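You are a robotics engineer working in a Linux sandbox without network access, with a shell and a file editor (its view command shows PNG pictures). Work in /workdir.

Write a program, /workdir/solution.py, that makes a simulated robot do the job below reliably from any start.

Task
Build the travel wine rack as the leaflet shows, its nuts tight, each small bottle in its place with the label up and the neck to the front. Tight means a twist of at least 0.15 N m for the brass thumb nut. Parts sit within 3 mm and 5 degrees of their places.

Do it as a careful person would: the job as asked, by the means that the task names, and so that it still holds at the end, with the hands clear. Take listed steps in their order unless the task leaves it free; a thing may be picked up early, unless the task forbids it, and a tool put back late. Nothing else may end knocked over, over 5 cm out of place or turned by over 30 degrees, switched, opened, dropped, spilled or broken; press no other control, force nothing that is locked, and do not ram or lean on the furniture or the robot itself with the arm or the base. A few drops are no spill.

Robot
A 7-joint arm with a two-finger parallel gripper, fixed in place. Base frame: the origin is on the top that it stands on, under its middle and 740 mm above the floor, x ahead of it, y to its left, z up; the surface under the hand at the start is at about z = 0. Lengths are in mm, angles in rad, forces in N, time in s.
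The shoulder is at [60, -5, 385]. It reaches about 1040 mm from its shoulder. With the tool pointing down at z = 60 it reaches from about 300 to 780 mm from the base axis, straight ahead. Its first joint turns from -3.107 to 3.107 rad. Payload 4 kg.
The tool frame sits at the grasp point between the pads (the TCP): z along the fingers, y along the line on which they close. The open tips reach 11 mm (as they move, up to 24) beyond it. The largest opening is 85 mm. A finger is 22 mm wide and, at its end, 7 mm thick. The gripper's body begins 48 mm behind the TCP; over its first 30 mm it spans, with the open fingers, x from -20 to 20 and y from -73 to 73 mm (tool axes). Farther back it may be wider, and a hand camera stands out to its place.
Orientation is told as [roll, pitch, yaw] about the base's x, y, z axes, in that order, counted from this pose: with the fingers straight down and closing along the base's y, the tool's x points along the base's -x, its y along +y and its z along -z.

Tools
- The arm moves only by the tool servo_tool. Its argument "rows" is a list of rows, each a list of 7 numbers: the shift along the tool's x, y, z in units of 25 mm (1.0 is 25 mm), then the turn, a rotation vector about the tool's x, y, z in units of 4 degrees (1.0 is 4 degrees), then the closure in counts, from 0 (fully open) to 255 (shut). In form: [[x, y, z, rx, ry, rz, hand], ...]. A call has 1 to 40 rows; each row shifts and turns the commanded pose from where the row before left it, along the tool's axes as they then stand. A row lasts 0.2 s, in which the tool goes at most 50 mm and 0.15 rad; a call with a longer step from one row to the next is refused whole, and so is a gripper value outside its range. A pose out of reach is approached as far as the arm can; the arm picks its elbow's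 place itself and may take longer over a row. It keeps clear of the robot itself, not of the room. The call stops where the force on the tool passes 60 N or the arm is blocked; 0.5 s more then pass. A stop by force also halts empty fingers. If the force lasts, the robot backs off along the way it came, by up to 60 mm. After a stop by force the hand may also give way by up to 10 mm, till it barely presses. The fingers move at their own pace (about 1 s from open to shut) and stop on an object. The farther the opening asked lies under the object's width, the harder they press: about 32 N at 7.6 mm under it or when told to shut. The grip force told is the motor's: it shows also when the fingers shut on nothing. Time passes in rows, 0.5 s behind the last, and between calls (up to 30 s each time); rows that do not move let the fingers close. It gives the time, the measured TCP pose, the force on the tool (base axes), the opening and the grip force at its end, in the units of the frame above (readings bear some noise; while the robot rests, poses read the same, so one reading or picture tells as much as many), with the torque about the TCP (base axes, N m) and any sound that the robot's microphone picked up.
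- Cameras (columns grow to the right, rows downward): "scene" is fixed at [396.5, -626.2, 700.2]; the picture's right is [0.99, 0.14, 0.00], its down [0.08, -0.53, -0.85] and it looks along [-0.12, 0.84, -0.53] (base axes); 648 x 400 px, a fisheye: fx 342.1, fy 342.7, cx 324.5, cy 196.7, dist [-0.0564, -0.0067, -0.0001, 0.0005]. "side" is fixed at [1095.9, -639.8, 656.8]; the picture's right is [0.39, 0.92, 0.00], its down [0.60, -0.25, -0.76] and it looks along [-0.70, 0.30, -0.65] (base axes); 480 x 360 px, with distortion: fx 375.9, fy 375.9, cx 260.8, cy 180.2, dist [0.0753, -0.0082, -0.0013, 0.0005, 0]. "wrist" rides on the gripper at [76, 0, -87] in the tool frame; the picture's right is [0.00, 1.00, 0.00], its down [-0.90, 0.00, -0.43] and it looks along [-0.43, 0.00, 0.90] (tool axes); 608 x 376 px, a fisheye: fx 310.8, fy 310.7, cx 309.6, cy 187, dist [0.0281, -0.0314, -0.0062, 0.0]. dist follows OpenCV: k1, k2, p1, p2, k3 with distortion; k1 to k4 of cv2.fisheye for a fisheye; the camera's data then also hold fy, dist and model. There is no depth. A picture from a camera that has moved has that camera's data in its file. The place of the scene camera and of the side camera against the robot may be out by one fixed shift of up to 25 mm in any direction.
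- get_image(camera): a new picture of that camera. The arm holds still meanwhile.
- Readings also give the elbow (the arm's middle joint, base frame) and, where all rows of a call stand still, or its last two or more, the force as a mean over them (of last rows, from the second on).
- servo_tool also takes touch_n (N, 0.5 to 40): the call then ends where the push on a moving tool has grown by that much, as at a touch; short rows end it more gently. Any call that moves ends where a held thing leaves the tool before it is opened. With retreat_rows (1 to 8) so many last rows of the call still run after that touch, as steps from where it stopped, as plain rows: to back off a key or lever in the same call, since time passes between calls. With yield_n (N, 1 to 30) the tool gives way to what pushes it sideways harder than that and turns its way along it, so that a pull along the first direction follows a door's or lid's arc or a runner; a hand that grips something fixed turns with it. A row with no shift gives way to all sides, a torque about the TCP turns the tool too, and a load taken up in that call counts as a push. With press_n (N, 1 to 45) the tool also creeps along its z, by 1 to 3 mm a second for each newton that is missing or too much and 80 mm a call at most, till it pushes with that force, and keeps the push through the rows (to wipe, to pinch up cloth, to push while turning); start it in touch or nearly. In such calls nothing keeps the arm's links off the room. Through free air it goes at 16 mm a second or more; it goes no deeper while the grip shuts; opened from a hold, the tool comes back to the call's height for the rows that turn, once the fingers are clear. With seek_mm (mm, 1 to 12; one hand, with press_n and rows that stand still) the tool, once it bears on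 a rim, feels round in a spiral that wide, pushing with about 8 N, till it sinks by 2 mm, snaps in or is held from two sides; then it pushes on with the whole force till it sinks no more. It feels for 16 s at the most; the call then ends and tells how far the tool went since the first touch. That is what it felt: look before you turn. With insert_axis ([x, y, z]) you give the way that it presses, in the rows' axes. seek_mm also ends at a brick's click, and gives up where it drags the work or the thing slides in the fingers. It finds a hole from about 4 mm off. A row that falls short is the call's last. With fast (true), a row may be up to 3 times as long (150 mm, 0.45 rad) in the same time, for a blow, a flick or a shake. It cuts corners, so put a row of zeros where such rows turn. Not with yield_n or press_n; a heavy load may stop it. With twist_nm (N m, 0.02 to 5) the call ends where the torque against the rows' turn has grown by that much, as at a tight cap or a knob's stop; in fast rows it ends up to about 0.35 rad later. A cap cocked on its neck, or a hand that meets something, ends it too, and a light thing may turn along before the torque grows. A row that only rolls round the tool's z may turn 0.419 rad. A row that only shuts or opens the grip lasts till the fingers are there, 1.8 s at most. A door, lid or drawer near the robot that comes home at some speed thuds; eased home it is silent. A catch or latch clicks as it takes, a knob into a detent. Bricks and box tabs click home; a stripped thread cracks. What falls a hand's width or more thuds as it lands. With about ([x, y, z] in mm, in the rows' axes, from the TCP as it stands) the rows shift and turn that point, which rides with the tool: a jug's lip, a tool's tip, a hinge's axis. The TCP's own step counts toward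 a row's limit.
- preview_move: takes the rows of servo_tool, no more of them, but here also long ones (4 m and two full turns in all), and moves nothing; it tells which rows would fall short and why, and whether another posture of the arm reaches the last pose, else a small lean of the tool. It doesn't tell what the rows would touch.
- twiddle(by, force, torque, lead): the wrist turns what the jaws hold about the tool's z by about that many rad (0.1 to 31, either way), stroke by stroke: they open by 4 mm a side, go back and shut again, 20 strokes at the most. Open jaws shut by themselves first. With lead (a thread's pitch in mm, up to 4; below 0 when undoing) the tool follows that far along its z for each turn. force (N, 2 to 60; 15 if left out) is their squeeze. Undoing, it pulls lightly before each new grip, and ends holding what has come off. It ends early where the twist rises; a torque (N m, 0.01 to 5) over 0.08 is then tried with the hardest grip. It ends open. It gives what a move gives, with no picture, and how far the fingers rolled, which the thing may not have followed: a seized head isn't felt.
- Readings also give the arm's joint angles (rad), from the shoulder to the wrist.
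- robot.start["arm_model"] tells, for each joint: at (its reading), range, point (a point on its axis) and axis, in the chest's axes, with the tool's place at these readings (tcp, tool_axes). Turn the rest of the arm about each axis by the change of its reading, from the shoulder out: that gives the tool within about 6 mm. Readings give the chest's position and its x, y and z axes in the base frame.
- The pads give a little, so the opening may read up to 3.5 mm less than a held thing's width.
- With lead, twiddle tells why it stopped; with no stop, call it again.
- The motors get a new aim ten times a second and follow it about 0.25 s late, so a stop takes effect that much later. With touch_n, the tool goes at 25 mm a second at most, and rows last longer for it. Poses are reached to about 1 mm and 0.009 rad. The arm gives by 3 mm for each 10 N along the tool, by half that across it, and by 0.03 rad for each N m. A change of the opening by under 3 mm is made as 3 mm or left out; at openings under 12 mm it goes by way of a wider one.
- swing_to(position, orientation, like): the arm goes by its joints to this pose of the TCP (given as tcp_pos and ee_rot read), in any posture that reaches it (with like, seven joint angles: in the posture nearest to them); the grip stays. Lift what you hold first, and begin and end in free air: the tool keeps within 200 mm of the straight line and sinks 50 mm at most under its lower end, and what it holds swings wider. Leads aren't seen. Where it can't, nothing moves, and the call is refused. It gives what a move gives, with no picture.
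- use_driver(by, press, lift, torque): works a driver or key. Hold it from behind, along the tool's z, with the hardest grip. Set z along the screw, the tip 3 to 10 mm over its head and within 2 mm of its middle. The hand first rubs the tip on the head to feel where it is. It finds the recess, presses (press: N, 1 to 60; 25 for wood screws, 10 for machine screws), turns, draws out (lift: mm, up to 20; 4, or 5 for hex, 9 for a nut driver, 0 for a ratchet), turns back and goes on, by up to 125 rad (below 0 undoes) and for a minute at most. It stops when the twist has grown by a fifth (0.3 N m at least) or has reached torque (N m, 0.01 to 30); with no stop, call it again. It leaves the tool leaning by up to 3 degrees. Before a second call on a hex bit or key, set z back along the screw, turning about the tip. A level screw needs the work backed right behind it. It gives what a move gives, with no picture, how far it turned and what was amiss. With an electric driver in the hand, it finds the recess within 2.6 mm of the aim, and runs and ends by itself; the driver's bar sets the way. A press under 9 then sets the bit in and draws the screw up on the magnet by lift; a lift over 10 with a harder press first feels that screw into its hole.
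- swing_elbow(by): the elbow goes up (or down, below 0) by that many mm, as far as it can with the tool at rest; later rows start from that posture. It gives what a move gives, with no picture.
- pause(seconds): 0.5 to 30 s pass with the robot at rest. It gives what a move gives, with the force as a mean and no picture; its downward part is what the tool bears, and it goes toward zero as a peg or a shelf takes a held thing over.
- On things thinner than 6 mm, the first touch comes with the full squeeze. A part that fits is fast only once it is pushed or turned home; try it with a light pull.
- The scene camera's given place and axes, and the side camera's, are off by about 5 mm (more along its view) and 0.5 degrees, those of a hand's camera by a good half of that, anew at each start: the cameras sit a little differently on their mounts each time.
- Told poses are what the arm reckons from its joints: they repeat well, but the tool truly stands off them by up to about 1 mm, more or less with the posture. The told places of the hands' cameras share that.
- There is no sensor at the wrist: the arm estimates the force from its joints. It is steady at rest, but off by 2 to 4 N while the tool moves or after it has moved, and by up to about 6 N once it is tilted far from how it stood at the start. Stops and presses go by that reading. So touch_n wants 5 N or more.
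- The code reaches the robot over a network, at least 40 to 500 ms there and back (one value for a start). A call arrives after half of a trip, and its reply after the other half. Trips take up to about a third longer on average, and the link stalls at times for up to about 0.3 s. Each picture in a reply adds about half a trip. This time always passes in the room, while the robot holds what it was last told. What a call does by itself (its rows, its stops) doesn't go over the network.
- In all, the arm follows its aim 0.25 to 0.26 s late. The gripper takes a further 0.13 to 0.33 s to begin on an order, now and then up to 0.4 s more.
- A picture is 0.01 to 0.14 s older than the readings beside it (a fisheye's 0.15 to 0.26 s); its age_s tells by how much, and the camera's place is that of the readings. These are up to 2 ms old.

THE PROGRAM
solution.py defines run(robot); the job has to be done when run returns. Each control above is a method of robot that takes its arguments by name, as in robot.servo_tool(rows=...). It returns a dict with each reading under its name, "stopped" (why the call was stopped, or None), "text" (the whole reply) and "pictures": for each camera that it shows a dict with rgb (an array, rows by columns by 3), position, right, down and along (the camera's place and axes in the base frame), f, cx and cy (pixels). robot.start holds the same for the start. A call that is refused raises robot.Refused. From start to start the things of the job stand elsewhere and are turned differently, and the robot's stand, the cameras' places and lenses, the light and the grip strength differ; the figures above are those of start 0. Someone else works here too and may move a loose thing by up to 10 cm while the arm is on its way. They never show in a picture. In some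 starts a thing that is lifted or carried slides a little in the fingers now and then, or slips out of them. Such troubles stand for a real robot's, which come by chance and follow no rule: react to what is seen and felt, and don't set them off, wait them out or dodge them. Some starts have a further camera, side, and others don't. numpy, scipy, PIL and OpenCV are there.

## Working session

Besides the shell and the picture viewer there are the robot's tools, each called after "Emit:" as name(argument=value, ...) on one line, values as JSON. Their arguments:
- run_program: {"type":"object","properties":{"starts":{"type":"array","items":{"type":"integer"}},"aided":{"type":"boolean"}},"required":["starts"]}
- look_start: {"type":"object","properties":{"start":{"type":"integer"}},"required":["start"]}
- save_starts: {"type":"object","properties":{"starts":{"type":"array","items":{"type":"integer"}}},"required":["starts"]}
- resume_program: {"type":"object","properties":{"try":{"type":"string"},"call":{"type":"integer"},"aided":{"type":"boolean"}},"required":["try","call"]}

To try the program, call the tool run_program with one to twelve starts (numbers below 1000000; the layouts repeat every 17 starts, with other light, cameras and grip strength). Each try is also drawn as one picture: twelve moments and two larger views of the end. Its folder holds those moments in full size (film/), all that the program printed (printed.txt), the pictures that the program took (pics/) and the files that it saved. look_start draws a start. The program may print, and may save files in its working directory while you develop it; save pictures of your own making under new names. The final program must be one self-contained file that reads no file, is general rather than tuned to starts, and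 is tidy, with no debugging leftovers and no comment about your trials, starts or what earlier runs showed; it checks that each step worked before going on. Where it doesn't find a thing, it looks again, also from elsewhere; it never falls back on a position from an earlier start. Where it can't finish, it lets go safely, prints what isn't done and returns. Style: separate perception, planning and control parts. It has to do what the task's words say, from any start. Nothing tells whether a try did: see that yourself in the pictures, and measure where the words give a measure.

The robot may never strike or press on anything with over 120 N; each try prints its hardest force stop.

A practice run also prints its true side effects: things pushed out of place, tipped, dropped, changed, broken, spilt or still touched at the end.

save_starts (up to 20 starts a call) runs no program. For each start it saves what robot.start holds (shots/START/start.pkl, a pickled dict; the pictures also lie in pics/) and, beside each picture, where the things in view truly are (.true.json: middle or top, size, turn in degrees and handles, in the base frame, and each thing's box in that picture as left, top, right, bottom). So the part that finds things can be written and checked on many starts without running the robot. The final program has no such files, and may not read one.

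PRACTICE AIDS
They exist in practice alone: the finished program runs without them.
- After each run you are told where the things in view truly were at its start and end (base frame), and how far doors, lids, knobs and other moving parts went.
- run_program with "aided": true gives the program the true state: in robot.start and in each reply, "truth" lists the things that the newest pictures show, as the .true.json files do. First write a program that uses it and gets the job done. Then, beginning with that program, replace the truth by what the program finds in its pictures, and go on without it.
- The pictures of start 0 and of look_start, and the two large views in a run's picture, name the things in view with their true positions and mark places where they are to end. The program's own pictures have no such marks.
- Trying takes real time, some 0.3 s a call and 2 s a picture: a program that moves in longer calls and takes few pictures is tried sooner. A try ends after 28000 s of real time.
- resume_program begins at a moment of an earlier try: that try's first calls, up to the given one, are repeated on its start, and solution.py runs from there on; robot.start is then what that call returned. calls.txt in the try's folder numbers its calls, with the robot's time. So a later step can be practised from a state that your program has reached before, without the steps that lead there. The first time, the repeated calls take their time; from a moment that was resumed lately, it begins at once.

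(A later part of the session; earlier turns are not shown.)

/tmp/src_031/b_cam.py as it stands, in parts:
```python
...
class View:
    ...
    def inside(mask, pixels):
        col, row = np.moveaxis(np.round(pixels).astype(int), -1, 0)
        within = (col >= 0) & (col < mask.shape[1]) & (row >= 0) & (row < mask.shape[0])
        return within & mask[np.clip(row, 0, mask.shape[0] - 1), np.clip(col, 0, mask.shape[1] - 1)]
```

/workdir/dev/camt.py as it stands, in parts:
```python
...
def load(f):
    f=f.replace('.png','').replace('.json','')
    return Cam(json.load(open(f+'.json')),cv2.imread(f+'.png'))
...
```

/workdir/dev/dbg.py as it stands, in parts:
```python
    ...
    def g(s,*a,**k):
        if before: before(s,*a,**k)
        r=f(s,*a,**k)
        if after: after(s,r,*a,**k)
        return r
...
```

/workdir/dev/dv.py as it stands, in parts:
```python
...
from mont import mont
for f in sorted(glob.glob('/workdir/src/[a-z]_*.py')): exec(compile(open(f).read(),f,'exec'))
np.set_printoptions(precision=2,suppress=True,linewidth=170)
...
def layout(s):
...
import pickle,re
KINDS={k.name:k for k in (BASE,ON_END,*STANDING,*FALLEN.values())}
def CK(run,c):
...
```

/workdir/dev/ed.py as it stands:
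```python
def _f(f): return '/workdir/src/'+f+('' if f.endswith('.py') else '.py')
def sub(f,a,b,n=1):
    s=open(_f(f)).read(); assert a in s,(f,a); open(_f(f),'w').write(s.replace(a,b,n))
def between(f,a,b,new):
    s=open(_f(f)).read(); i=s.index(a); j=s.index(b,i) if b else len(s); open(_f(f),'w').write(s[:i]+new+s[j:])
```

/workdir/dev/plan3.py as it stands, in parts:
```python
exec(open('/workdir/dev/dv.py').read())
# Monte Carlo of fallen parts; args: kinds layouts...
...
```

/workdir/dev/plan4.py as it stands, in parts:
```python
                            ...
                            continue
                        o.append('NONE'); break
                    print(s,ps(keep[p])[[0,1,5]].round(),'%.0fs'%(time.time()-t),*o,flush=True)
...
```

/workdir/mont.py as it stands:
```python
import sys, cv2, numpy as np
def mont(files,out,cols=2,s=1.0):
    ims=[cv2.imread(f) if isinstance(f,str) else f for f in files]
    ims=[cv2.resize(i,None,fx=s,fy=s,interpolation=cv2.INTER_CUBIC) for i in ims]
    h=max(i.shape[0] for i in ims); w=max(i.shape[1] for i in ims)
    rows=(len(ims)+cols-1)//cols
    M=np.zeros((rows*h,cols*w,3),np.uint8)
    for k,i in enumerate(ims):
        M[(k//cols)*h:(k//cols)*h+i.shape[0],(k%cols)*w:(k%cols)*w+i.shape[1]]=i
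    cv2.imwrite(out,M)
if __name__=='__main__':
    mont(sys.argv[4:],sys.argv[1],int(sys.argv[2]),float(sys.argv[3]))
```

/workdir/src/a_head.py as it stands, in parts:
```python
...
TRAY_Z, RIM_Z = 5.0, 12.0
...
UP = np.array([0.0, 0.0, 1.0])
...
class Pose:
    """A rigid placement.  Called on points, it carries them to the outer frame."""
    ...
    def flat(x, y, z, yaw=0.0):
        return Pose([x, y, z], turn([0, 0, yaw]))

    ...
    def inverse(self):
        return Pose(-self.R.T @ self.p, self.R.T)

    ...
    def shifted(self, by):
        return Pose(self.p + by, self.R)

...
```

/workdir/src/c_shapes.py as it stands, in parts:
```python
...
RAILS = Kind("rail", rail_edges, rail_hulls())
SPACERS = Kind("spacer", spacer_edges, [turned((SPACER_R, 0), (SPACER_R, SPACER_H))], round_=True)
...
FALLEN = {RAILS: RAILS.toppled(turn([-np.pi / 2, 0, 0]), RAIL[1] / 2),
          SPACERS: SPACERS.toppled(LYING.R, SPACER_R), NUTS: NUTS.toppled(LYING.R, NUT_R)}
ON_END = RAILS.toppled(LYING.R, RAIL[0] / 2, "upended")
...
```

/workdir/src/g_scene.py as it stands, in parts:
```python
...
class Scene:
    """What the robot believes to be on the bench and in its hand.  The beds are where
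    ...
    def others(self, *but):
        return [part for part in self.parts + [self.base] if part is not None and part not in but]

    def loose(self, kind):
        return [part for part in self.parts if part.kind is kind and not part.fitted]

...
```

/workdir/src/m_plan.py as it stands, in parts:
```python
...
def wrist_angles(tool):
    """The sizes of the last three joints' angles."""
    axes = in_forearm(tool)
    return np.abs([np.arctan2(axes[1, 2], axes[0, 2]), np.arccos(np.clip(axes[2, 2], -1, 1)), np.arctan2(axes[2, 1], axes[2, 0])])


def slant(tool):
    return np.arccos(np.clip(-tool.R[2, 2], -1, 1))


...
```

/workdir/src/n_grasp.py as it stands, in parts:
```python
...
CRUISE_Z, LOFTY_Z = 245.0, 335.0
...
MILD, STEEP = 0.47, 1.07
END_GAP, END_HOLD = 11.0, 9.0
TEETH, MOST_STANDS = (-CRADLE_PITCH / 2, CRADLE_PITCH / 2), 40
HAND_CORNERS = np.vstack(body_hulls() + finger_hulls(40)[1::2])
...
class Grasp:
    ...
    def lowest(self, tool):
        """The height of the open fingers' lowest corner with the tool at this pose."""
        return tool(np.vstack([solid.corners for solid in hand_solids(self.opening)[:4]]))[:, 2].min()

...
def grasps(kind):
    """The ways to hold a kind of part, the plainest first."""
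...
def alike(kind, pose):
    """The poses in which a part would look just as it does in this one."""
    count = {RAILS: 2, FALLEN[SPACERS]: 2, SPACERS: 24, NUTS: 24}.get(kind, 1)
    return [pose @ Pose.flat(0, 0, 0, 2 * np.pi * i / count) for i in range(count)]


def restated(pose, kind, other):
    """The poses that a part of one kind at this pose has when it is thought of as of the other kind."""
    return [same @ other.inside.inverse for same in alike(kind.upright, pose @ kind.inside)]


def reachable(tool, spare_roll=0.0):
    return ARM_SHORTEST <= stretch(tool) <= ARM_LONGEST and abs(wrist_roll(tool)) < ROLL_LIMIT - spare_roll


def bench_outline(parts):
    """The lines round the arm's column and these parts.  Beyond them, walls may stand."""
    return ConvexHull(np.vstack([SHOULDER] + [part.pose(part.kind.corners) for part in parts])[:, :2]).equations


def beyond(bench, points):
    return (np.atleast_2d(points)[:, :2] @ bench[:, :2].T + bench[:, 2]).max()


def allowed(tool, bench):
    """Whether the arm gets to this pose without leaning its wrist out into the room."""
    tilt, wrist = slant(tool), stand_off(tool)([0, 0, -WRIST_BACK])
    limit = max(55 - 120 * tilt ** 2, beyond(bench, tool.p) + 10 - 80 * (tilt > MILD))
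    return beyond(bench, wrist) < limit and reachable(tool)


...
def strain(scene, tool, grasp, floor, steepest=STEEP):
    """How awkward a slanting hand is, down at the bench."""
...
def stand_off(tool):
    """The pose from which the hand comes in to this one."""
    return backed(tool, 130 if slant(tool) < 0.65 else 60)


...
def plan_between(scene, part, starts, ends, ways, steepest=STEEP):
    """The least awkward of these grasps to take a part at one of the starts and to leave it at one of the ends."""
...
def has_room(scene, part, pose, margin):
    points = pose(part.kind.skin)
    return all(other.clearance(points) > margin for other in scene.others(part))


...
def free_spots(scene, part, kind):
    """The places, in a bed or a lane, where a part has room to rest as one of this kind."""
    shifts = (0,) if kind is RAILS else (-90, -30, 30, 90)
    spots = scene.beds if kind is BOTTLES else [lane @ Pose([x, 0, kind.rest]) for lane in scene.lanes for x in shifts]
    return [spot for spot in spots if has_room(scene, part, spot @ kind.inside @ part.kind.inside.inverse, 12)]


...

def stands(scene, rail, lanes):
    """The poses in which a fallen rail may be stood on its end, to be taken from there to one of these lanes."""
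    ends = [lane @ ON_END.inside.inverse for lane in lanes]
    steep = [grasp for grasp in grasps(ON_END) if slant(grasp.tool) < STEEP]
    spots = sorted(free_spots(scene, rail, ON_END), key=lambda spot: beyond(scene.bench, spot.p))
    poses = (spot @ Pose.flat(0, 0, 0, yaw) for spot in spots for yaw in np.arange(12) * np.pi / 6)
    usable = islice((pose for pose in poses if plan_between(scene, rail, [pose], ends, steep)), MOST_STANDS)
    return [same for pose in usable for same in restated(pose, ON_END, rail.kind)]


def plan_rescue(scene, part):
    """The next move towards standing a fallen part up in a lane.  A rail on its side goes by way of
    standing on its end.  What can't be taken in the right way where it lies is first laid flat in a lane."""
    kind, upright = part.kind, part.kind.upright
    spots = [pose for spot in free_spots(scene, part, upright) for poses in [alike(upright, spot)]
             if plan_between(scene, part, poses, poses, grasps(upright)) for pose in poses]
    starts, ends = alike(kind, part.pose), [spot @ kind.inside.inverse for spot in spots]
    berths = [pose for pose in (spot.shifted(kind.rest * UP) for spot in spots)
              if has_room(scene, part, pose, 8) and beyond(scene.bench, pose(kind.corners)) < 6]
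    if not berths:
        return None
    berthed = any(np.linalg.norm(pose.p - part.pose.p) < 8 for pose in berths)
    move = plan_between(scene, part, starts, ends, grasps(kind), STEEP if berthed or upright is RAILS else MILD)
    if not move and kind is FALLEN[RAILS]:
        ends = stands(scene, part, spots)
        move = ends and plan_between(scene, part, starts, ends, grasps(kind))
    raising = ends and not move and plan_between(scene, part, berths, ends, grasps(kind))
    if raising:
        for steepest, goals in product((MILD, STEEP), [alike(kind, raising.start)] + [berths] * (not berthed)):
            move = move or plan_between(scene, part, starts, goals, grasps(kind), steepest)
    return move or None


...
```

View /workdir/v/m.png

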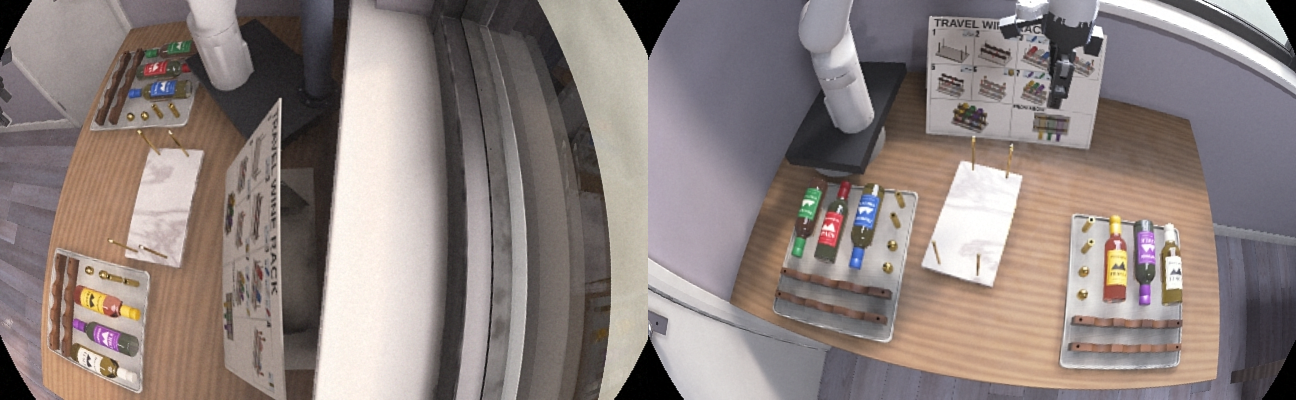

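```bash
cd /workdir && cat > /tmp/t3.py <<'E'
src=open('/workdir/dev/plan4.py').read().replace("o.append('NONE'); break","""o.append('NONE'); dbg(sc,p); break""")
def dbg(sc,part):
    kind,upright=part.kind,RAILS
    spots = [pose for spot in free_spots(sc, part, upright) for poses in [alike(upright, spot)]
             if plan_between(sc, part, poses, poses, grasps(upright)) for pose in poses]
    ends=stands(sc,part,spots)
    print('spots',len(spots),'stands',len(ends),sorted({tuple(e.p[:2].round().tolist()) for e in ends}))
    fl=min(part.bottom, TRAY_Z) - 0.5
    ok=[g for g in grasps(kind) if allowed(part.pose@g.tool,sc.bench) and strain(sc,part.pose@g.tool,g,fl)<9]
    print(' takeable',sorted({round(np.degrees(np.arcsin((part.pose@g.tool).R[:,2]@part.pose.R[:,0]))) for g in ok}))
    for l in sc.lanes:
        for h in (0,np.pi):
            P=l@Pose.flat(0,0,8,h)
            ok=[g for g in grasps(kind) if allowed(P@g.tool,sc.bench) and strain(sc,P@g.tool,g,fl)<9]
            print(' lane',l.p.round(),sorted({round(np.degrees(np.arcsin((P@g.tool).R[:,2]@l.R[:,0]))) for g in ok})[::2])
exec(src)
E
OMP_NUM_THREADS=1 python3 /tmp/t3.py 4 13 | cut -c1-260
```

```text
spots 8 stands 54 [(226.0, -361.0), (266.0, -398.0), (266.0, -316.0), (306.0, -353.0), (306.0, -272.0), (346.0, -309.0), (346.0, -227.0), (386.0, -264.0), (671.0, 93.0), (710.0, 55.0), (714.0, 136.0), (753.0, 98.0), (756.0, 178.0), (795.0, 140.0), (799.0, 221.
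 takeable [-33, -30, -27, -24, -21, -18, -15, -12, -9, -6, -3, 0, 3, 6, 9, 12, 15, 18, 21, 24]
 lane [ 286. -294.    5.] [-33, -27, -21, -15, -9, -3, 3, 9, 15, 21]
 lane [ 286. -294.    5.] [-33, -27, -21, -15, -9, -3, 3, 9, 15, 21]
 lane [ 326. -331.    5.] [-33, -27, -21, -15, -9, -3, 3, 9, 15, 21]
 lane [ 326. -331.    5.] [-33, -27, -21, -15, -9, -3, 3, 9, 15, 21]
 lane [735. 157.   5.] [-9, -3, 3, 9, 15, 21]
 lane [735. 157.   5.] [-9, -3, 3, 9, 15, 21]
 lane [774. 119.   5.] [-3, 3, 9, 15, 21, 27, 39]
 lane [774. 119.   5.] [-3, 3, 9, 15, 21, 27, 39]
4 [ 286. -294.   48.] 7s NONE
spots 8 stands 54 [(226.0, -361.0), (266.0, -398.0), (266.0, -316.0), (306.0, -353.0), (306.0, -272.0), (346.0, -309.0), (346.0, -227.0), (386.0, -264.0), (671.0, 93.0), (710.0, 55.0), (714.0, 136.0), (753.0, 98.0), (756.0, 178.0), (795.0, 140.0), (799.0, 221.
 takeable [-24, -21, -18, -15, -12, -9, -6, -3, 0, 3, 6, 9, 12, 15, 18, 21, 24, 27, 30, 33]
 lane [ 286. -294.    5.] [-33, -27, -21, -15, -9, -3, 3, 9, 15, 21]
 lane [ 286. -294.    5.] [-33, -27, -21, -15, -9, -3, 3, 9, 15, 21]
 lane [ 326. -331.    5.] [-33, -27, -21, -15, -9, -3, 3, 9, 15, 21]
 lane [ 326. -331.    5.] [-33, -27, -21, -15, -9, -3, 3, 9, 15, 21]
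 lane [735. 157.   5.] [-9, -3, 3, 9, 15, 21]
 lane [735. 157.   5.] [-9, -3, 3, 9, 15, 21]
 lane [774. 119.   5.] [-3, 3, 9, 15, 21, 27, 39]
 lane [774. 119.   5.] [-3, 3, 9, 15, 21, 27, 39]
4 [ 286. -294.   48.] 7s NONE
spots 8 stands 48 [(17.0, -376.0), (20.0, -430.0), (77.0, -373.0), (80.0, -427.0), (137.0, -369.0), (140.0, -423.0), (197.0, -366.0), (200.0, -420.0), (641.0, -413.0), (641.0, -359.0), (701.0, -413.0), (701.0, -359.0), (761.0, -413.0), (761.0, -359.0), (821.0,
 takeable [12, 15, 18, 21, 24, 27, 30, 33, 36]
 lane [ 107. -371.    5.] [-33, -27, -21, -15, -9, -3, 3, 9, 15, 21]
 lane [ 107. -371.    5.] [-33, -27, -21, -15, -9, -3, 3, 9, 15, 21]
 lane [ 110. -425.    5.] [-33, -27, -21, -15, -9, -3, 3, 9, 15, 21]
 lane [ 110. -425.    5.] [-33, -27, -21, -15, -9, -3, 3, 9, 15, 21]
 lane [ 731. -359.    5.] [3, 9, 15, 21, 27]
 lane [ 731. -359.    5.] [3, 9, 15, 21, 27]
 lane [ 731. -413.    5.] [9, 15, 21, 27, 33, 39]
 lane [ 731. -413.    5.] [9, 15, 21, 27, 33, 39]
13 [ 731. -413.    0.] 7s NONE
spots 8 stands 48 [(17.0, -376.0), (20.0, -430.0), (77.0, -373.0), (80.0, -427.0), (137.0, -369.0), (140.0, -423.0), (197.0, -366.0), (200.0, -420.0), (641.0, -413.0), (641.0, -359.0), (701.0, -413.0), (701.0, -359.0), (761.0, -413.0), (761.0, -359.0), (821.0,
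 takeable [-45, -39, -36, -33, -30, -27, -24, -21, -18, -15, -12, -9]
 lane [ 107. -371.    5.] [-33, -27, -21, -15, -9, -3, 3, 9, 15, 21]
 lane [ 107. -371.    5.] [-33, -27, -21, -15, -9, -3, 3, 9, 15, 21]
 lane [ 110. -425.    5.] [-33, -27, -21, -15, -9, -3, 3, 9, 15, 21]
 lane [ 110. -425.    5.] [-33, -27, -21, -15, -9, -3, 3, 9, 15, 21]
 lane [ 731. -359.    5.] [3, 9, 15, 21, 27]
 lane [ 731. -359.    5.] [3, 9, 15, 21, 27]
 lane [ 731. -413.    5.] [9, 15, 21, 27, 33, 39]
 lane [ 731. -413.    5.] [9, 15, 21, 27, 33, 39]
13 [ 731. -413.    0.] 7s NONE
```

```bash
cd /workdir && cat > /tmp/e.py <<'E'
exec(open('/workdir/dev/ed.py').read())
sub('n_grasp','''for yaw in np.arange(12) * np.pi / 6)
    usable''','''for yaw in np.arange(36) * np.pi / 18)
    usable''')
sub('n_grasp','''CRADLE_PITCH / 2), 40''','''CRADLE_PITCH / 2), 120''')
E
python3 /tmp/e.py; OMP_NUM_THREADS=1 python3 dev/plan4.py 4 13 0 12| cut -c1-260
```

```text
4 [ 286. -294.   48.] 12s NONE
4 [ 286. -294.   48.] 12s NONE
13 [ 731. -413.    0.] 9s NONE
13 [ 731. -413.    0.] 10s NONE
0 [ 681. -463.    0.] 10s 30/w-11 > [ 131. -476.  135.] 60/w-178 | 45/w-79 > [ 681. -409.   20.] 45/w-71 |
0 [ 681. -463.    0.] 11s 33/w-11 > [ 591. -409.  135.] 57/w-73 | 42/w-23 > [ 681. -409.   20.] 48/w-70 |
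12 [ 731. -463.    0.] 10s 30/w-9 > [ 191. -463.  135.] 60/w-153 | 45/w-42 > [ 731. -409.   20.] 45/w-62 |
12 [ 731. -463.    0.] 11s 36/w-20 > [ 641. -409.  135.] 54/w-62 | 42/w-20 > [ 731. -409.   20.] 48/w-62 |
```

```bash
cd /workdir && cat > /tmp/t3.py <<'E'
src=open('/workdir/dev/plan4.py').read().replace("o.append('NONE'); break","""o.append('NONE'); dbg(sc,p); break""").replace('(0,np.pi):','(0,):')
def dbg(sc,part):
    kind=part.kind
    # which slants and bearings work at each stand
    for spot in free_spots(sc,part,ON_END)[::2]:
        row=[]
        for yaw in np.arange(24)*np.pi/12:
            P=spot@Pose.flat(0,0,0,yaw)
            ok=[slant(P@g.tool) for g in grasps(ON_END) if allowed(P@g.tool,sc.bench) and strain(sc,P@g.tool,g,4.5)<9]
            row.append('%2.0f'%np.degrees(max(ok)) if ok else ' .')
        print(spot.p.round(),' '.join(row))
    for l in sc.lanes:
        ok=[g for g in grasps(ON_END) for P in [l@ON_END.inside.inverse] if allowed(P@g.tool,sc.bench) and strain(sc,P@g.tool,g,4.5)<9]
        print(' lane',l.p.round(),sorted({round(np.degrees(np.arcsin((l@ON_END.inside.inverse@g.tool).R[:,2]@l.R[:,0]))) for g in ok})[::2])
    print(sc.bench.round(2))
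exec(src)
E
OMP_NUM_THREADS=1 python3 /tmp/t3.py 4 13 | cut -c1-260
```

```text
[ 226. -361.  135.] 60 60 60  .  .  .  .  .  .  .  .  .  .  .  .  .  .  .  .  .  .  .  .  .
[ 306. -272.  135.] 60 60 60  .  .  .  .  .  .  .  .  .  .  .  .  .  .  .  .  .  .  .  . 42
[ 266. -398.  135.] 45 60 60  .  .  .  .  .  .  .  .  .  .  .  .  .  .  .  .  .  .  .  .  .
[ 346. -309.  135.] 45 60 60 60  .  .  .  . 45  .  .  .  .  .  .  .  .  .  .  .  .  .  .  .
[671.  93. 135.]  .  .  .  . 42 42 42 48 54  .  . 54 57  .  .  .  .  .  .  .  .  .  .  .
[756. 178. 135.]  .  .  .  .  .  .  . 42 48  .  .  . 57  .  .  .  .  .  .  .  .  .  .  .
[710.  55. 135.]  .  .  .  . 51 48 51 54 54  .  . 60 42  .  .  .  .  .  .  .  .  .  .  .
[795. 140. 135.]  .  .  .  .  .  . 45 51 57  .  .  . 42  .  .  .  .  .  .  .  .  .  .  .
 lane [ 286. -294.    5.] [-33, -27, -21, -15, -9, -3, 3, 9, 15, 21]
 lane [ 326. -331.    5.] [-33, -27, -21, -15, -9, -3, 3, 9, 15, 21]
 lane [735. 157.   5.] [-9, -3, 3, 9, 15, 21]
 lane [774. 119.   5.] [-3, 3, 9, 15, 21, 27, 39]
[[   0.71   -0.7  -478.12]
 [  -0.99    0.12   59.54]
 [   0.58    0.81 -705.97]
 [  -0.68   -0.73 -149.43]
 [  -0.49    0.87  -36.9 ]
 [  -0.61    0.79   36.89]
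 [   0.69    0.72 -751.  ]
 [  -0.67   -0.74 -157.84]
 [  -0.68   -0.73 -151.71]
 [   0.71    0.71 -761.45]
 [   0.7     0.72 -755.47]]
4 [ 286. -294.   48.] 12s NONE
[  17. -376.  135.] 57 60 60  .  .  .  .  .  .  .  .  .  .  .  .  .  .  .  .  .  .  .  .  .
[ 137. -369.  135.] 60 60 60 60  .  .  .  .  .  .  .  .  .  .  .  .  .  .  .  .  .  .  .  .
[  20. -430.  135.] 42 60 60 60  .  .  .  .  .  .  .  .  .  .  .  .  .  .  .  .  .  .  .  .
[ 140. -423.  135.] 45 60 60 60 60  .  .  .  .  .  .  .  .  .  .  .  .  .  .  .  .  .  .  .
[ 641. -359.  135.]  .  .  .  .  . 42 42 45 51  .  .  . 57  .  .  .  .  .  .  .  .  .  .  .
[ 761. -359.  135.]  .  .  .  .  .  .  . 42 48  .  .  . 57  .  .  .  .  .  .  .  .  .  .  .
[ 641. -413.  135.]  .  .  .  .  . 48 48 51 60  .  . 60 42  .  .  .  .  .  .  .  .  .  .  .
[ 761. -413.  135.]  .  .  .  .  .  .  . 48 54  .  .  . 42  .  .  .  .  .  .  .  .  .  .  .
 lane [ 107. -371.    5.] [-33, -27, -21, -15, -9, -3, 3, 9, 15, 21]
 lane [ 110. -425.    5.] [-33, -27, -21, -15, -9, -3, 3, 9, 15, 21]
 lane [ 731. -359.    5.] [3, 9, 15, 21, 27]
 lane [ 731. -413.    5.] [9, 15, 21, 27, 33, 39]
[[  -1.     -0.04  -36.91]
 [   0.02   -1.   -439.28]
 [  -0.85    0.52   51.08]
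 [   0.99    0.17 -813.3 ]
 [  -1.     -0.06  -43.77]
 [  -1.     -0.05  -42.56]
 [   0.21    0.98  -58.61]
 [   1.      0.02 -852.86]
 [   1.      0.   -861.  ]
 [   0.09    1.     -5.53]
 [   0.12    0.99  -15.07]]
13 [ 731. -413.    0.] 12s NONE
```

```bash
cd /workdir && cat > /tmp/e.py <<'E'
exec(open('/workdir/dev/ed.py').read())
sub('n_grasp','''CRADLE_PITCH / 2), 120''','''CRADLE_PITCH / 2), 40''')
between('n_grasp','def stands(','def plan_rescue','''def stands(scene, rail, goals):
    """The poses in which a rail may be stood on its end, to be taken from there to one of these goals."""
    steep = [grasp for grasp in grasps(ON_END) if slant(grasp.tool) < STEEP]
    spots = sorted(free_spots(scene, rail, ON_END), key=lambda spot: beyond(scene.bench, spot.p))
    poses = (spot @ Pose.flat(0, 0, 0, yaw) for spot in spots for yaw in np.arange(12) * np.pi / 6)
    return list(islice((pose for pose in poses if plan_between(scene, rail, [pose], goals, steep)), MOST_STANDS))


''')
sub('n_grasp','''    if not move and kind is FALLEN[RAILS]:
        ends = stands(scene, part, spots)
        move = ends and plan_between(scene, part, starts, ends, grasps(kind))
''','''    stages = [spot @ ON_END.inside.inverse for spot in spots] * (upright is RAILS)
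    for _ in range(2):
        if stages and not move:
            stages = stands(scene, part, stages)
            ends = [same for pose in stages for same in restated(pose, ON_END, kind)]
            move = ends and plan_between(scene, part, starts, ends, grasps(kind))
''')
sub('n_grasp','''    raising = ends and not move and plan_between''','''    raising = ends and not move and kind is not ON_END and plan_between''')
sub('n_grasp','''A rail on its side goes by way of
    standing on its end.  What can't be taken in the right way where it lies is first laid flat in a lane."""''','''A rail on its side goes by way of standing
    on its end, once or twice.  What can't be taken in the right way where it lies is first laid flat in a lane."""''')
E
python3 /tmp/e.py; (OMP_NUM_THREADS=1 timeout 560 python3 dev/plan4.py 3 11 12 15 > /tmp/p4a.txt 2>&1 &); OMP_NUM_THREADS=1 timeout 560 python3 dev/plan4.py 4 13 0 | cut -c1-260; cat /tmp/p4a.txt
```

```text
4 [ 286. -294.   48.] 12s NONE
4 [ 286. -294.   48.] 12s NONE
13 [ 731. -413.    0.] 10s NONE
13 [ 731. -413.    0.] 11s 33/w-19 > [ 641. -359.  135.] 57/w-74 | 42/w-19 > [ 197. -366.  135.] 42/w-77 | 57/w-79 > [ 731. -413.   20.] 33/w-15 |
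0 [ 681. -463.    0.] 4s 30/w-11 > [ 131. -476.  135.] 60/w-178 | 45/w-79 > [ 681. -409.   20.] 45/w-71 |
0 [ 681. -463.    0.] 4s 33/w-11 > [ 591. -409.  135.] 57/w-73 | 42/w-23 > [ 681. -409.   20.] 48/w-70 |
3 [ 782. -458.    0.] 18s 27/w-5 > [ 783. -404.   13.] 27/w-71 | 48/w-73 > [ 692. -458.  135.] 42/w-63 | 42/w-20 > [ 783. -404.   20.] 48/w-73 |
3 [ 782. -458.    0.] 4s 33/w-17 > [ 693. -404.  135.] 57/w-75 | 42/w-16 > [ 783. -404.   20.] 48/w-73 |
11 [ 631. -463.    0.] 3s 30/w-7 > [  31. -463.  135.] 60/w-178 | 45/w-20 > [ 631. -409.   20.] 45/w-62 |
11 [ 631. -463.    0.] 11s 36/w-10 > [ 541. -409.  135.] 54/w-62 | 42/w-26 > [  91. -409.  135.] 42/w-62 | 54/w-62 > [ 631. -463.   20.] 36/w-8 |
```

```bash
cd /workdir && cat > /tmp/e.py <<'E'
exec(open('/workdir/dev/ed.py').read())
between('n_grasp','def plan_rescue','def plan_bottles','''def stages(scene, part, spots):
    """Sets of goals for a fallen part, the most direct first: upright at
    one of these spots or, for a rail, on its end, one or two moves from there."""
    yield [spot @ part.kind.inside.inverse for spot in spots]
    goals = [spot @ ON_END.inside.inverse for spot in spots]
    for _ in range(2 if part.kind.upright is RAILS else 0):
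        goals = goals and stands(scene, part, goals)
        yield [same for pose in goals for same in restated(pose, ON_END, part.kind)]


def plan_rescue(scene, part):
    """The next move towards standing a fallen part up in a lane.  What can't be
    taken in the right way where it lies is first laid flat in a lane, in a berth."""
    kind, upright, starts = part.kind, part.kind.upright, alike(part.kind, part.pose)
    spots = [pose for spot in free_spots(scene, part, upright) for poses in [alike(upright, spot)]
             if plan_between(scene, part, poses, poses, grasps(upright)) for pose in poses]
    berths = [pose for pose in (spot.shifted(kind.rest * UP) for spot in spots)
              if has_room(scene, part, pose, 8) and beyond(scene.bench, pose(kind.corners)) < 6]
    berthed = any(np.linalg.norm(pose.p - part.pose.p) < 8 for pose in berths)
    for ends in filter(None, stages(scene, part, spots)) if berths else ():
        move = plan_between(scene, part, starts, ends, grasps(kind), STEEP if berthed or upright is RAILS else MILD)
        raising = not move and kind is not ON_END and plan_between(scene, part, berths, ends, grasps(kind))
        if raising:
            for steepest, goals in product((MILD, STEEP), [alike(kind, raising.start)] + [berths] * (not berthed)):
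                move = move or plan_between(scene, part, starts, goals, grasps(kind), steepest)
        if move:
            return move
    return None


''')
E
python3 /tmp/e.py; (OMP_NUM_THREADS=1 timeout 570 python3 dev/plan3.py sn 0 3 4 7 10 13 16 > /tmp/p4a.txt 2>&1 &); OMP_NUM_THREADS=1 timeout 560 python3 dev/plan4.py 13 0 3 11 12 15 | cut -c1-260;  OMP_NUM_THREADS=1 timeout 400 python3 dev/plan3.py sn 1 8 12 | cut -c1-200; cat /tmp/p4a.txt | cut -c1-200
```

```text
13 [ 731. -413.    0.] 17s NONE
13 [ 731. -413.    0.] 17s 33/w-19 > [ 641. -359.  135.] 57/w-74 | 42/w-19 > [ 197. -366.  135.] 42/w-77 | 57/w-79 > [ 731. -413.   20.] 33/w-15 |
0 [ 681. -463.    0.] 5s 30/w-11 > [ 131. -476.  135.] 60/w-178 | 45/w-79 > [ 681. -409.   20.] 45/w-71 |
0 [ 681. -463.    0.] 5s 33/w-11 > [ 591. -409.  135.] 57/w-73 | 42/w-23 > [ 681. -409.   20.] 48/w-70 |
3 [ 782. -458.    0.] 10s 27/w-5 > [ 783. -404.   13.] 27/w-71 | 48/w-73 > [ 692. -458.  135.] 42/w-63 | 42/w-20 > [ 783. -404.   20.] 48/w-73 |
3 [ 782. -458.    0.] 4s 33/w-17 > [ 693. -404.  135.] 57/w-75 | 42/w-16 > [ 783. -404.   20.] 48/w-73 |
11 [ 631. -463.    0.] 4s 30/w-7 > [  31. -463.  135.] 60/w-178 | 45/w-20 > [ 631. -409.   20.] 45/w-62 |
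11 [ 631. -463.    0.] 9s 9/w-7 > [ 631. -409.   13.] 9/w-62 | 42/w-62 > [  31. -463.  135.] 48/w-155 | 45/w-20 > [ 631. -409.   20.] 45/w-62 |
12 [ 731. -463.    0.] 16s 15/w-10 > [ 101. -409.   13.] 15/w-62 | 9/w-24 > [ 731. -409.   13.] 9/w-62 | 36/w-62 > [ 641. -409.  135.] 54/w-62 | 42/w-20 > [ 731. -409.   20.] 48/w-62 |
12 [ 731. -463.    0.] 4s 36/w-20 > [ 641. -409.  135.] 54/w-62 | 42/w-20 > [ 731. -409.   20.] 48/w-62 |
15 [ 781. -463.    0.] 10s 27/w-4 > [ 781. -409.   13.] 27/w-64 | 42/w-64 > [ 691. -463.  135.] 48/w-36 | 42/w-10 > [ 781. -409.   20.] 48/w-64 |
15 [ 781. -463.    0.] 4s 33/w-8 > [ 691. -409.  135.] 57/w-65 | 42/w-17 > [ 781. -409.   20.] 48/w-64 |
1 spacer [ 229. -250.    0.  -19.] 15s NONE 
1 spacer [ 201. -280.    0.  -65.] 26s clear nut; NONE 
1 spacer [ 206. -295.    0.   -1.] 14s NONE nut
1 nut [ 761. -463.  -90.    0.] 72s 0l/w-152 > [ 169. -417.] 0l/w-62 | 45l/w-46 > [ 761. -463.] 45h/w-54 |
1 nut [ 761. -463.  -90.    0.] 123s 5h/w-118 > [ 169. -417.] 45l/w-46 | 0l/w-62 > [ 169. -417.] 0l/w-62 | 45l/w-46 > [ 761. -463.] 45h/w-54 |
0 spacer [ 564. -230.    0.    6.] 46s clear yellow bottle; NONE 
0 spacer [ 544. -296.    0.  -66.] 43s clear nut; clear nut; NONE base
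0 spacer [ 570. -283.    0.   12.] 41s clear nut; clear yellow bottle; NONE 
<sys>:0: UserWarning: Gimbal lock detected. Setting third angle to zero since it is not possible to uniquely determine all angles.
0 nut [ 651. -463.  -90.    0.] 64s 25h/w-59 > [  71. -423.] 25l/w31 | 45l/w-62 > [ 651. -463.] 45h/w-37 |
0 nut [ 596. -293.   50.  -40.] 45s NONE yellow bottle
0 nut [ 771. -463.  -90.    0.] 50s clear yellow bottle; 25l/w-26 > [ 771. -463.] 30h/w-117 |
3 spacer [ 239. -407.  -90.    0.] 21s 5l/w-166 > [ 244. -460.] 5l/w-35 | 30h/w-104 > [ 239. -407.] 60l/w-97 |
3 spacer [ 239. -407.  -90.    0.] 21s 0l/w-202 > [ 244. -460.] 0l/w-22 | 30h/w-104 > [ 239. -407.] 60l/w-97 |
3 spacer [ 239. -407.  -90.    0.] 20s 10l/w-215 > [ 244. -460.] 10l/w-52 | 30h/w-104 > [ 239. -407.] 60l/w-97 |
3 nut [ 239. -407.  -90.    0.] 1s 20h/w-112 > [ 239. -407.] 35l/w-23 |
3 nut [ 752. -458.  -90.    0.] 69s 5l/w-190 > [ 244. -460.] 5l/w16 | 40l/w-170 > [ 752. -458.] 50h/w-43 |
3 nut [ 239. -407.  -90.    0.] 60s clear purple bottle; 20h/w-138 > [ 239. -407.] 35l/w-23 |
4 spacer [710.  55. -90.   0.] 17s 0l/w-34 > [753.  98.] 0l/w-9 | 40l/w-12 > [710.  55.] 50h/w-39 |
4 spacer [710.  55. -90.   0.] 17s 0l/w-157 > [753.  98.] 0l/w-9 | 40l/w-12 > [710.  55.] 50h/w-39 |<sys>:0: UserWarning: Gimbal lock detected. Setting third angle to zero since it is not possible to uniquely determine all angles.
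```

```bash
cd /workdir && cat /tmp/p4a.txt | tail -8 | cut -c1-200; pkill -f plan3.py; sed "s#/workdir/src/#/tmp/src_031/#; s/BASE,ON_END,/BASE,/" dev/dv.py > /tmp/dv_old.py; sed "s#/workdir/dev/dv.py#/tmp/dv_old.py#" dev/plan3.py > /tmp/plan3_old.py; (OMP_NUM_THREADS=1 timeout 300 python3 /tmp/plan3_old.py s 0 > /tmp/p4a.txt 2>&1 &);  OMP_NUM_THREADS=1 timeout 300 python3 /tmp/plan3_old.py s 1 2>&1 | cut -c1-200; sleep 20; cat /tmp/p4a.txt; diff <(sed -n '/^def strain/,/^def within/p' /tmp/src_031/n_grasp.py) <(sed -n '/^def strain/,/^def within/p' src/n_grasp.py)
```

```text
3 spacer [ 239. -407.  -90.    0.] 21s 5l/w-166 > [ 244. -460.] 5l/w-35 | 30h/w-104 > [ 239. -407.] 60l/w-97 |
3 spacer [ 239. -407.  -90.    0.] 21s 0l/w-202 > [ 244. -460.] 0l/w-22 | 30h/w-104 > [ 239. -407.] 60l/w-97 |
3 spacer [ 239. -407.  -90.    0.] 20s 10l/w-215 > [ 244. -460.] 10l/w-52 | 30h/w-104 > [ 239. -407.] 60l/w-97 |
3 nut [ 239. -407.  -90.    0.] 1s 20h/w-112 > [ 239. -407.] 35l/w-23 |
3 nut [ 752. -458.  -90.    0.] 69s 5l/w-190 > [ 244. -460.] 5l/w16 | 40l/w-170 > [ 752. -458.] 50h/w-43 |
3 nut [ 239. -407.  -90.    0.] 60s clear purple bottle; 20h/w-138 > [ 239. -407.] 35l/w-23 |
4 spacer [710.  55. -90.   0.] 17s 0l/w-34 > [753.  98.] 0l/w-9 | 40l/w-12 > [710.  55.] 50h/w-39 |
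4 spacer [710.  55. -90.   0.] 17s 0l/w-157 > [753.  98.] 0l/w-9 | 40l/w-12 > [710.  55.] 50h/w-39 |
<sys>:0: UserWarning: Gimbal lock detected. Setting third angle to zero since it is not possible to uniquely determine all angles.
1 spacer [ 166. -471.  -90.    0.] 18s 5l/w-212 > [ 169. -417.] 5l/w-62 | 45l/w-45 > [ 166. -471.] 45h/w-134 |
1 spacer [ 166. -471.  -90.    0.] 15s 5l/w-163 > [ 169. -417.] 5l/w-62 | 45l/w-45 > [ 166. -471.] 45h/w-134 |
1 spacer [ 166. -471.  -90.    0.] 18s 10l/w-106 > [ 169. -417.] 10l/w18 | 45l/w-45 > [ 166. -471.] 45h/w-134 |
<sys>:0: UserWarning: Gimbal lock detected. Setting third angle to zero since it is not possible to uniquely determine all angles.
0 spacer [ 131. -422.  -90.    0.] 17s 0l/w-107 > [ 131. -476.] 0l/w-8 | 45h/w-82 > [ 131. -422.] 45l/w-61 |
0 spacer [ 131. -422.  -90.    0.] 17s 0l/w-165 > [ 131. -476.] 0l/w-5 | 45h/w-82 > [ 131. -422.] 45l/w-61 |
0 spacer [ 131. -422.  -90.    0.] 16s 0l/w-150 > [ 131. -476.] 0l/w-3 | 45h/w-82 > [ 131. -422.] 45l/w-61 |
1c1
< def strain(tool, steepest):
---
> def strain(scene, tool, grasp, floor, steepest=STEEP):
3,4c3,4
<     tilt = slant(tool)
<     if tilt > steepest or tool(HAND_CORNERS)[:, 2].min() < RIM_Z + 6:
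---
>     tilt, over = slant(tool), stand_off(tool)
>     if tilt > steepest or tool(HAND_CORNERS)[:, 2].min() < RIM_Z + 6 or grasp.lowest(tool) < floor:
6,10c6,11
<     if tilt > MILD:
<         for pose in (tool, stand_off(tool), Pose([*stand_off(tool).p[:2], CRUISE_Z], tool.R)):
<             if not (reachable(pose, tilt) and 0.5 < wrist_bend(pose) < 1.9):
<                 return np.inf
<     return tilt ** 2
---
>     twist = 0.0
>     for pose in (Pose([*over.p[:2], cruising_height(scene)], tool.R), over, tool) if tilt > MILD else ():
>         twist, bend, roll = wrist_angles(pose)
>         if not (reachable(pose, 0.2) and twist < 2.4 and 0.5 < bend < 1.85 and roll < 2.5):
>             return np.inf
>     return tilt ** 2 + 0.05 * twist ** 2
```

```bash
cd /workdir && python3 - <<'E'
import pickle
d=pickle.load(open('/workdir/shots/0/start.pkl','rb'))
m=d['arm_model']
js=m['joints'] if 'joints' in m else m
print([ (j['range']) for j in js] if isinstance(js,list) else {k:str(v)[:300] for k,v in js.items()})
E
cat > /tmp/t5.py <<'E'
exec(open('/workdir/dev/dv.py').read())
for s in (0,1):
    sc=Scene(); sc.base,sc.parts=layout(s); sc.lanes=[b.pose for b in sc.loose(RAILS)]; sc.bench=bench_outline(sc.others())
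    kind=FALLEN[SPACERS]
    for l in sc.lanes[:2]:
      for x in (-90,90):
        spot=l@Pose([x,0,0]); print(s,spot.p.round())
        for nm,poses in (('flat',[p.shifted(kind.rest*UP) for p in alike(SPACERS,spot)]),('up',[p@kind.inside.inverse for p in alike(SPACERS,spot)])):
            best={}
            for g in grasps(kind):
                for P in poses:
                    t=P@g.tool; k=round(np.degrees(slant(t)))
                    if k in (30,35,40,45,50,55,60) and g.width<20 and allowed(t,sc.bench) and t(HAND_CORNERS)[:,2].min()>=RIM_Z+6 and g.lowest(t)>4.5:
                        over=stand_off(t); ps_=(Pose([*over.p[:2],CRUISE_Z],t.R),over,t)
                        if all(reachable(p,.2) for p in ps_):
                            A=np.array([wrist_angles(p) for p in ps_]); v=max(A[:,0].max()-2.4,A[:,1].max()-1.85,.5-A[:,1].min(),A[:,2].max()-2.5)
                            key='%d%s'%(k,'h' if t.R[2,0]>0 else 'l')
                            if key not in best or v<best[key][0]: best[key]=(v,A[:,0].max(),A[:,1].min(),A[:,1].max(),A[:,2].max())
            print('  ',nm,' '.join('%s:%s'%(k,'ok' if v[0]<0 else '(%.1f %.1f-%.2f %.1f)'%v[1:]) for k,v in sorted(best.items())))
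E
OMP_NUM_THREADS=1 python3 /tmp/t5.py 2>&1 | cut -c1-300
```

```text
{'at': '[0.08779, 0.53826, 0.71471, 1.48266, -0.36216, 1.25419, -2.47174]', 'range': '[[-3.05433, 3.05433], [-2.19911, 2.19911], [-3.05433, 3.05433], [0.03491, 2.53073], [-3.05433, 3.05433], [-2.04204, 2.04204], [-3.05433, 3.05433]]', 'point': '[[60.0, 0.0, -128.3], [60.5, -5.4, 0.0], [168.5, -2.2, 180.7], [279.0, 12.3, 359.2], [437.6, -105.5, 292.4], [516.7, -167.8, 259.6], [517.1, -167.7, 92.1]]', 'axis': '[[0.0, 0.0, 1.0], [-0.0877, 0.9961, 0.0], [-0.5106, -0.045, -0.8586], [0.4943, 0.8018, -0.3359], [-0.7457, 0.5897, 0.3101], [0.6205, 0.7842, 0.001], [-0.0017, 0.0001, 1.0]]', 'slides': '[False, False, False, False, False, False, False]', 'tcp': '[517.4, -167.7, -49.9]', 'tool_axes': '[[-1.0, -0.0005, -0.0017], [-0.0005, 1.0, -0.0001], [0.0017, -0.0001, -1.0]]'}
0 [ -49. -426.    5.]
   flat 30h:(0.7 0.7-1.21 2.6) 30l:ok 35h:(0.8 0.8-1.26 2.7) 35l:ok 40h:(2.4 0.6-0.96 2.7) 40l:ok 45h:(2.4 0.7-1.06 2.8) 45l:ok 50h:(1.9 0.9-0.93 2.9) 55h:(1.8 1.0-1.00 2.9) 60h:(1.7 1.0-1.08 3.0)
   up 30h:(0.7 0.8-1.18 2.6) 30l:ok 35h:(0.8 0.9-1.26 2.6) 35l:ok 40h:(1.1 0.8-1.09 2.8) 40l:ok 45h:(1.1 0.9-1.15 2.8) 45l:ok 50h:(1.1 1.0-1.22 2.9) 50l:ok 55h:(1.9 1.0-1.02 2.9) 55l:ok 60h:(1.8 1.0-1.10 3.0) 60l:ok
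0 [ 131. -422.    5.]
   flat 30h:(0.6 0.8-1.29 2.6) 30l:ok 35h:(0.7 0.9-1.39 2.7) 35l:ok 40h:(0.7 1.0-1.40 2.7) 40l:ok 45h:(2.1 0.8-0.94 2.7) 45l:ok 50h:(0.7 1.2-1.57 2.8) 55h:(0.7 1.3-1.65 2.8) 60h:(0.9 1.2-1.52 2.9)
   up 30h:(0.7 0.8-1.24 2.6) 30l:ok 35h:(0.7 0.9-1.35 2.6) 35l:ok 40h:(0.7 1.0-1.36 2.7) 40l:ok 45h:(0.7 1.1-1.44 2.7) 45l:ok 50h:(0.7 1.2-1.52 2.7) 50l:ok 55h:(0.7 1.3-1.60 2.8) 55l:ok 60h:(0.9 1.2-1.47 2.9) 60l:ok
0 [ -49. -480.    5.]
   flat 30h:(1.0 0.7-1.05 2.5) 30l:ok 35h:(1.0 0.7-1.12 2.6) 35l:ok 40h:(1.0 0.9-1.18 2.7) 40l:ok 45h:(2.3 0.7-0.95 2.9) 45l:ok 50h:(2.3 0.8-1.06 2.9) 55h:(2.3 0.9-1.16 3.0) 60h:(1.8 1.1-1.08 3.0)
   up 30h:ok 30l:ok 35h:(0.9 0.8-1.14 2.5) 35l:ok 40h:(1.0 0.9-1.14 2.6) 40l:ok 45h:(1.4 0.8-1.00 2.8) 45l:ok 50h:(2.3 0.8-1.05 2.9) 50l:ok 55h:(1.4 1.0-1.14 3.0) 55l:ok 60h:(1.4 1.1-1.21 3.0) 60l:ok
0 [ 131. -476.    5.]
   flat 30h:(0.6 0.9-1.36 2.5) 30l:ok 35h:(0.6 1.0-1.46 2.6) 35l:ok 40h:(0.7 1.1-1.47 2.6) 40l:ok 45h:(0.9 1.0-1.33 2.7) 45l:ok 50h:(0.9 1.1-1.40 2.7) 55h:(0.9 1.2-1.47 2.7) 60h:(0.9 1.3-1.54 2.8)
   up 30h:ok 30l:ok 35h:(0.6 1.0-1.42 2.5) 35l:ok 40h:(0.7 1.1-1.42 2.6) 40l:ok 45h:(0.9 1.0-1.29 2.6) 45l:ok 50h:(0.9 1.1-1.36 2.7) 50l:ok 55h:(0.9 1.2-1.43 2.7) 55l:ok 60h:(1.0 1.3-1.49 2.7) 60l:ok
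1 [ -11. -407.    5.]
   flat 30h:(0.7 0.8-1.27 2.7) 30l:ok 35h:(0.7 0.8-1.31 2.7) 35l:ok 40h:(2.2 0.7-0.87 2.7) 40l:ok 45h:(2.2 0.8-0.97 2.8) 45l:ok 50h:(0.9 1.0-1.35 2.9) 55h:(1.0 1.1-1.37 2.9) 60h:(1.6 1.0-1.12 2.9)
   up 30h:(0.6 0.8-1.24 2.6) 30l:ok 35h:(0.9 0.8-1.16 2.7) 35l:ok 40h:(0.9 0.8-1.17 2.8) 40l:ok 45h:(2.2 0.8-0.96 2.8) 45l:ok 50h:(0.9 1.0-1.31 2.9) 50l:ok 55h:(1.6 0.9-1.05 3.0) 55l:ok 60h:(1.6 1.0-1.12 3.0) 60l:ok
1 [ 169. -417.    5.]
   flat 30h:(0.7 0.8-1.23 2.6) 30l:ok 35h:(0.5 1.0-1.50 2.7) 35l:ok 40h:(0.6 1.1-1.52 2.7) 40l:ok 45h:(0.6 1.2-1.61 2.7) 45l:ok 50h:(0.6 1.3-1.70 2.7) 55h:(0.8 1.2-1.57 2.8) 60h:(0.8 1.3-1.65 2.8)
   up 30h:(0.7 0.8-1.20 2.6) 30l:ok 35h:(0.7 0.9-1.28 2.6) 35l:ok 40h:(0.6 1.1-1.47 2.7) 40l:ok 45h:(0.6 1.2-1.56 2.7) 45l:ok 50h:(0.6 1.3-1.64 2.7) 50l:ok 55h:(0.8 1.2-1.52 2.8) 55l:ok 60h:(0.8 1.3-1.59 2.8) 60l:ok
1 [ -14. -461.    5.]
   flat 30h:(0.8 0.7-1.17 2.6) 30l:ok 35h:(0.8 0.8-1.25 2.6) 35l:ok 40h:(0.9 0.9-1.26 2.7) 40l:ok 45h:(2.6 0.7-1.09 2.8) 45l:ok 50h:(2.0 0.9-0.98 2.8) 55h:(2.1 0.9-1.08 2.9) 60h:(1.2 1.1-1.34 3.0)
   up 30h:ok 30l:ok 35h:(0.8 0.8-1.22 2.6) 35l:ok 40h:(0.9 0.9-1.22 2.6) 40l:ok 45h:(1.2 0.9-1.09 2.8) 45l:ok 50h:(2.1 0.8-0.98 2.9) 50l:ok 55h:(1.2 1.0-1.23 2.9) 55l:ok 60h:(1.2 1.1-1.30 2.9) 60l:ok
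1 [ 166. -471.    5.]
   flat 30h:(0.7 0.8-1.27 2.5) 30l:ok 35h:(0.7 0.9-1.36 2.6) 35l:ok 40h:(0.7 1.0-1.37 2.6) 40l:ok 45h:(0.8 1.1-1.45 2.6) 45l:ok 50h:(0.8 1.2-1.52 2.7) 55h:(0.8 1.3-1.60 2.7) 60h:(0.8 1.4-1.68 2.7)
   up 30h:ok 30l:ok 35h:(0.7 0.9-1.32 2.5) 35l:ok 40h:(0.8 1.0-1.33 2.6) 40l:ok 45h:(0.8 1.1-1.40 2.6) 45l:ok 50h:(0.8 1.2-1.48 2.6) 50l:ok 55h:(0.8 1.3-1.55 2.7) 55l:ok 60h:(1.1 1.2-1.40 2.8) 60l:ok
```

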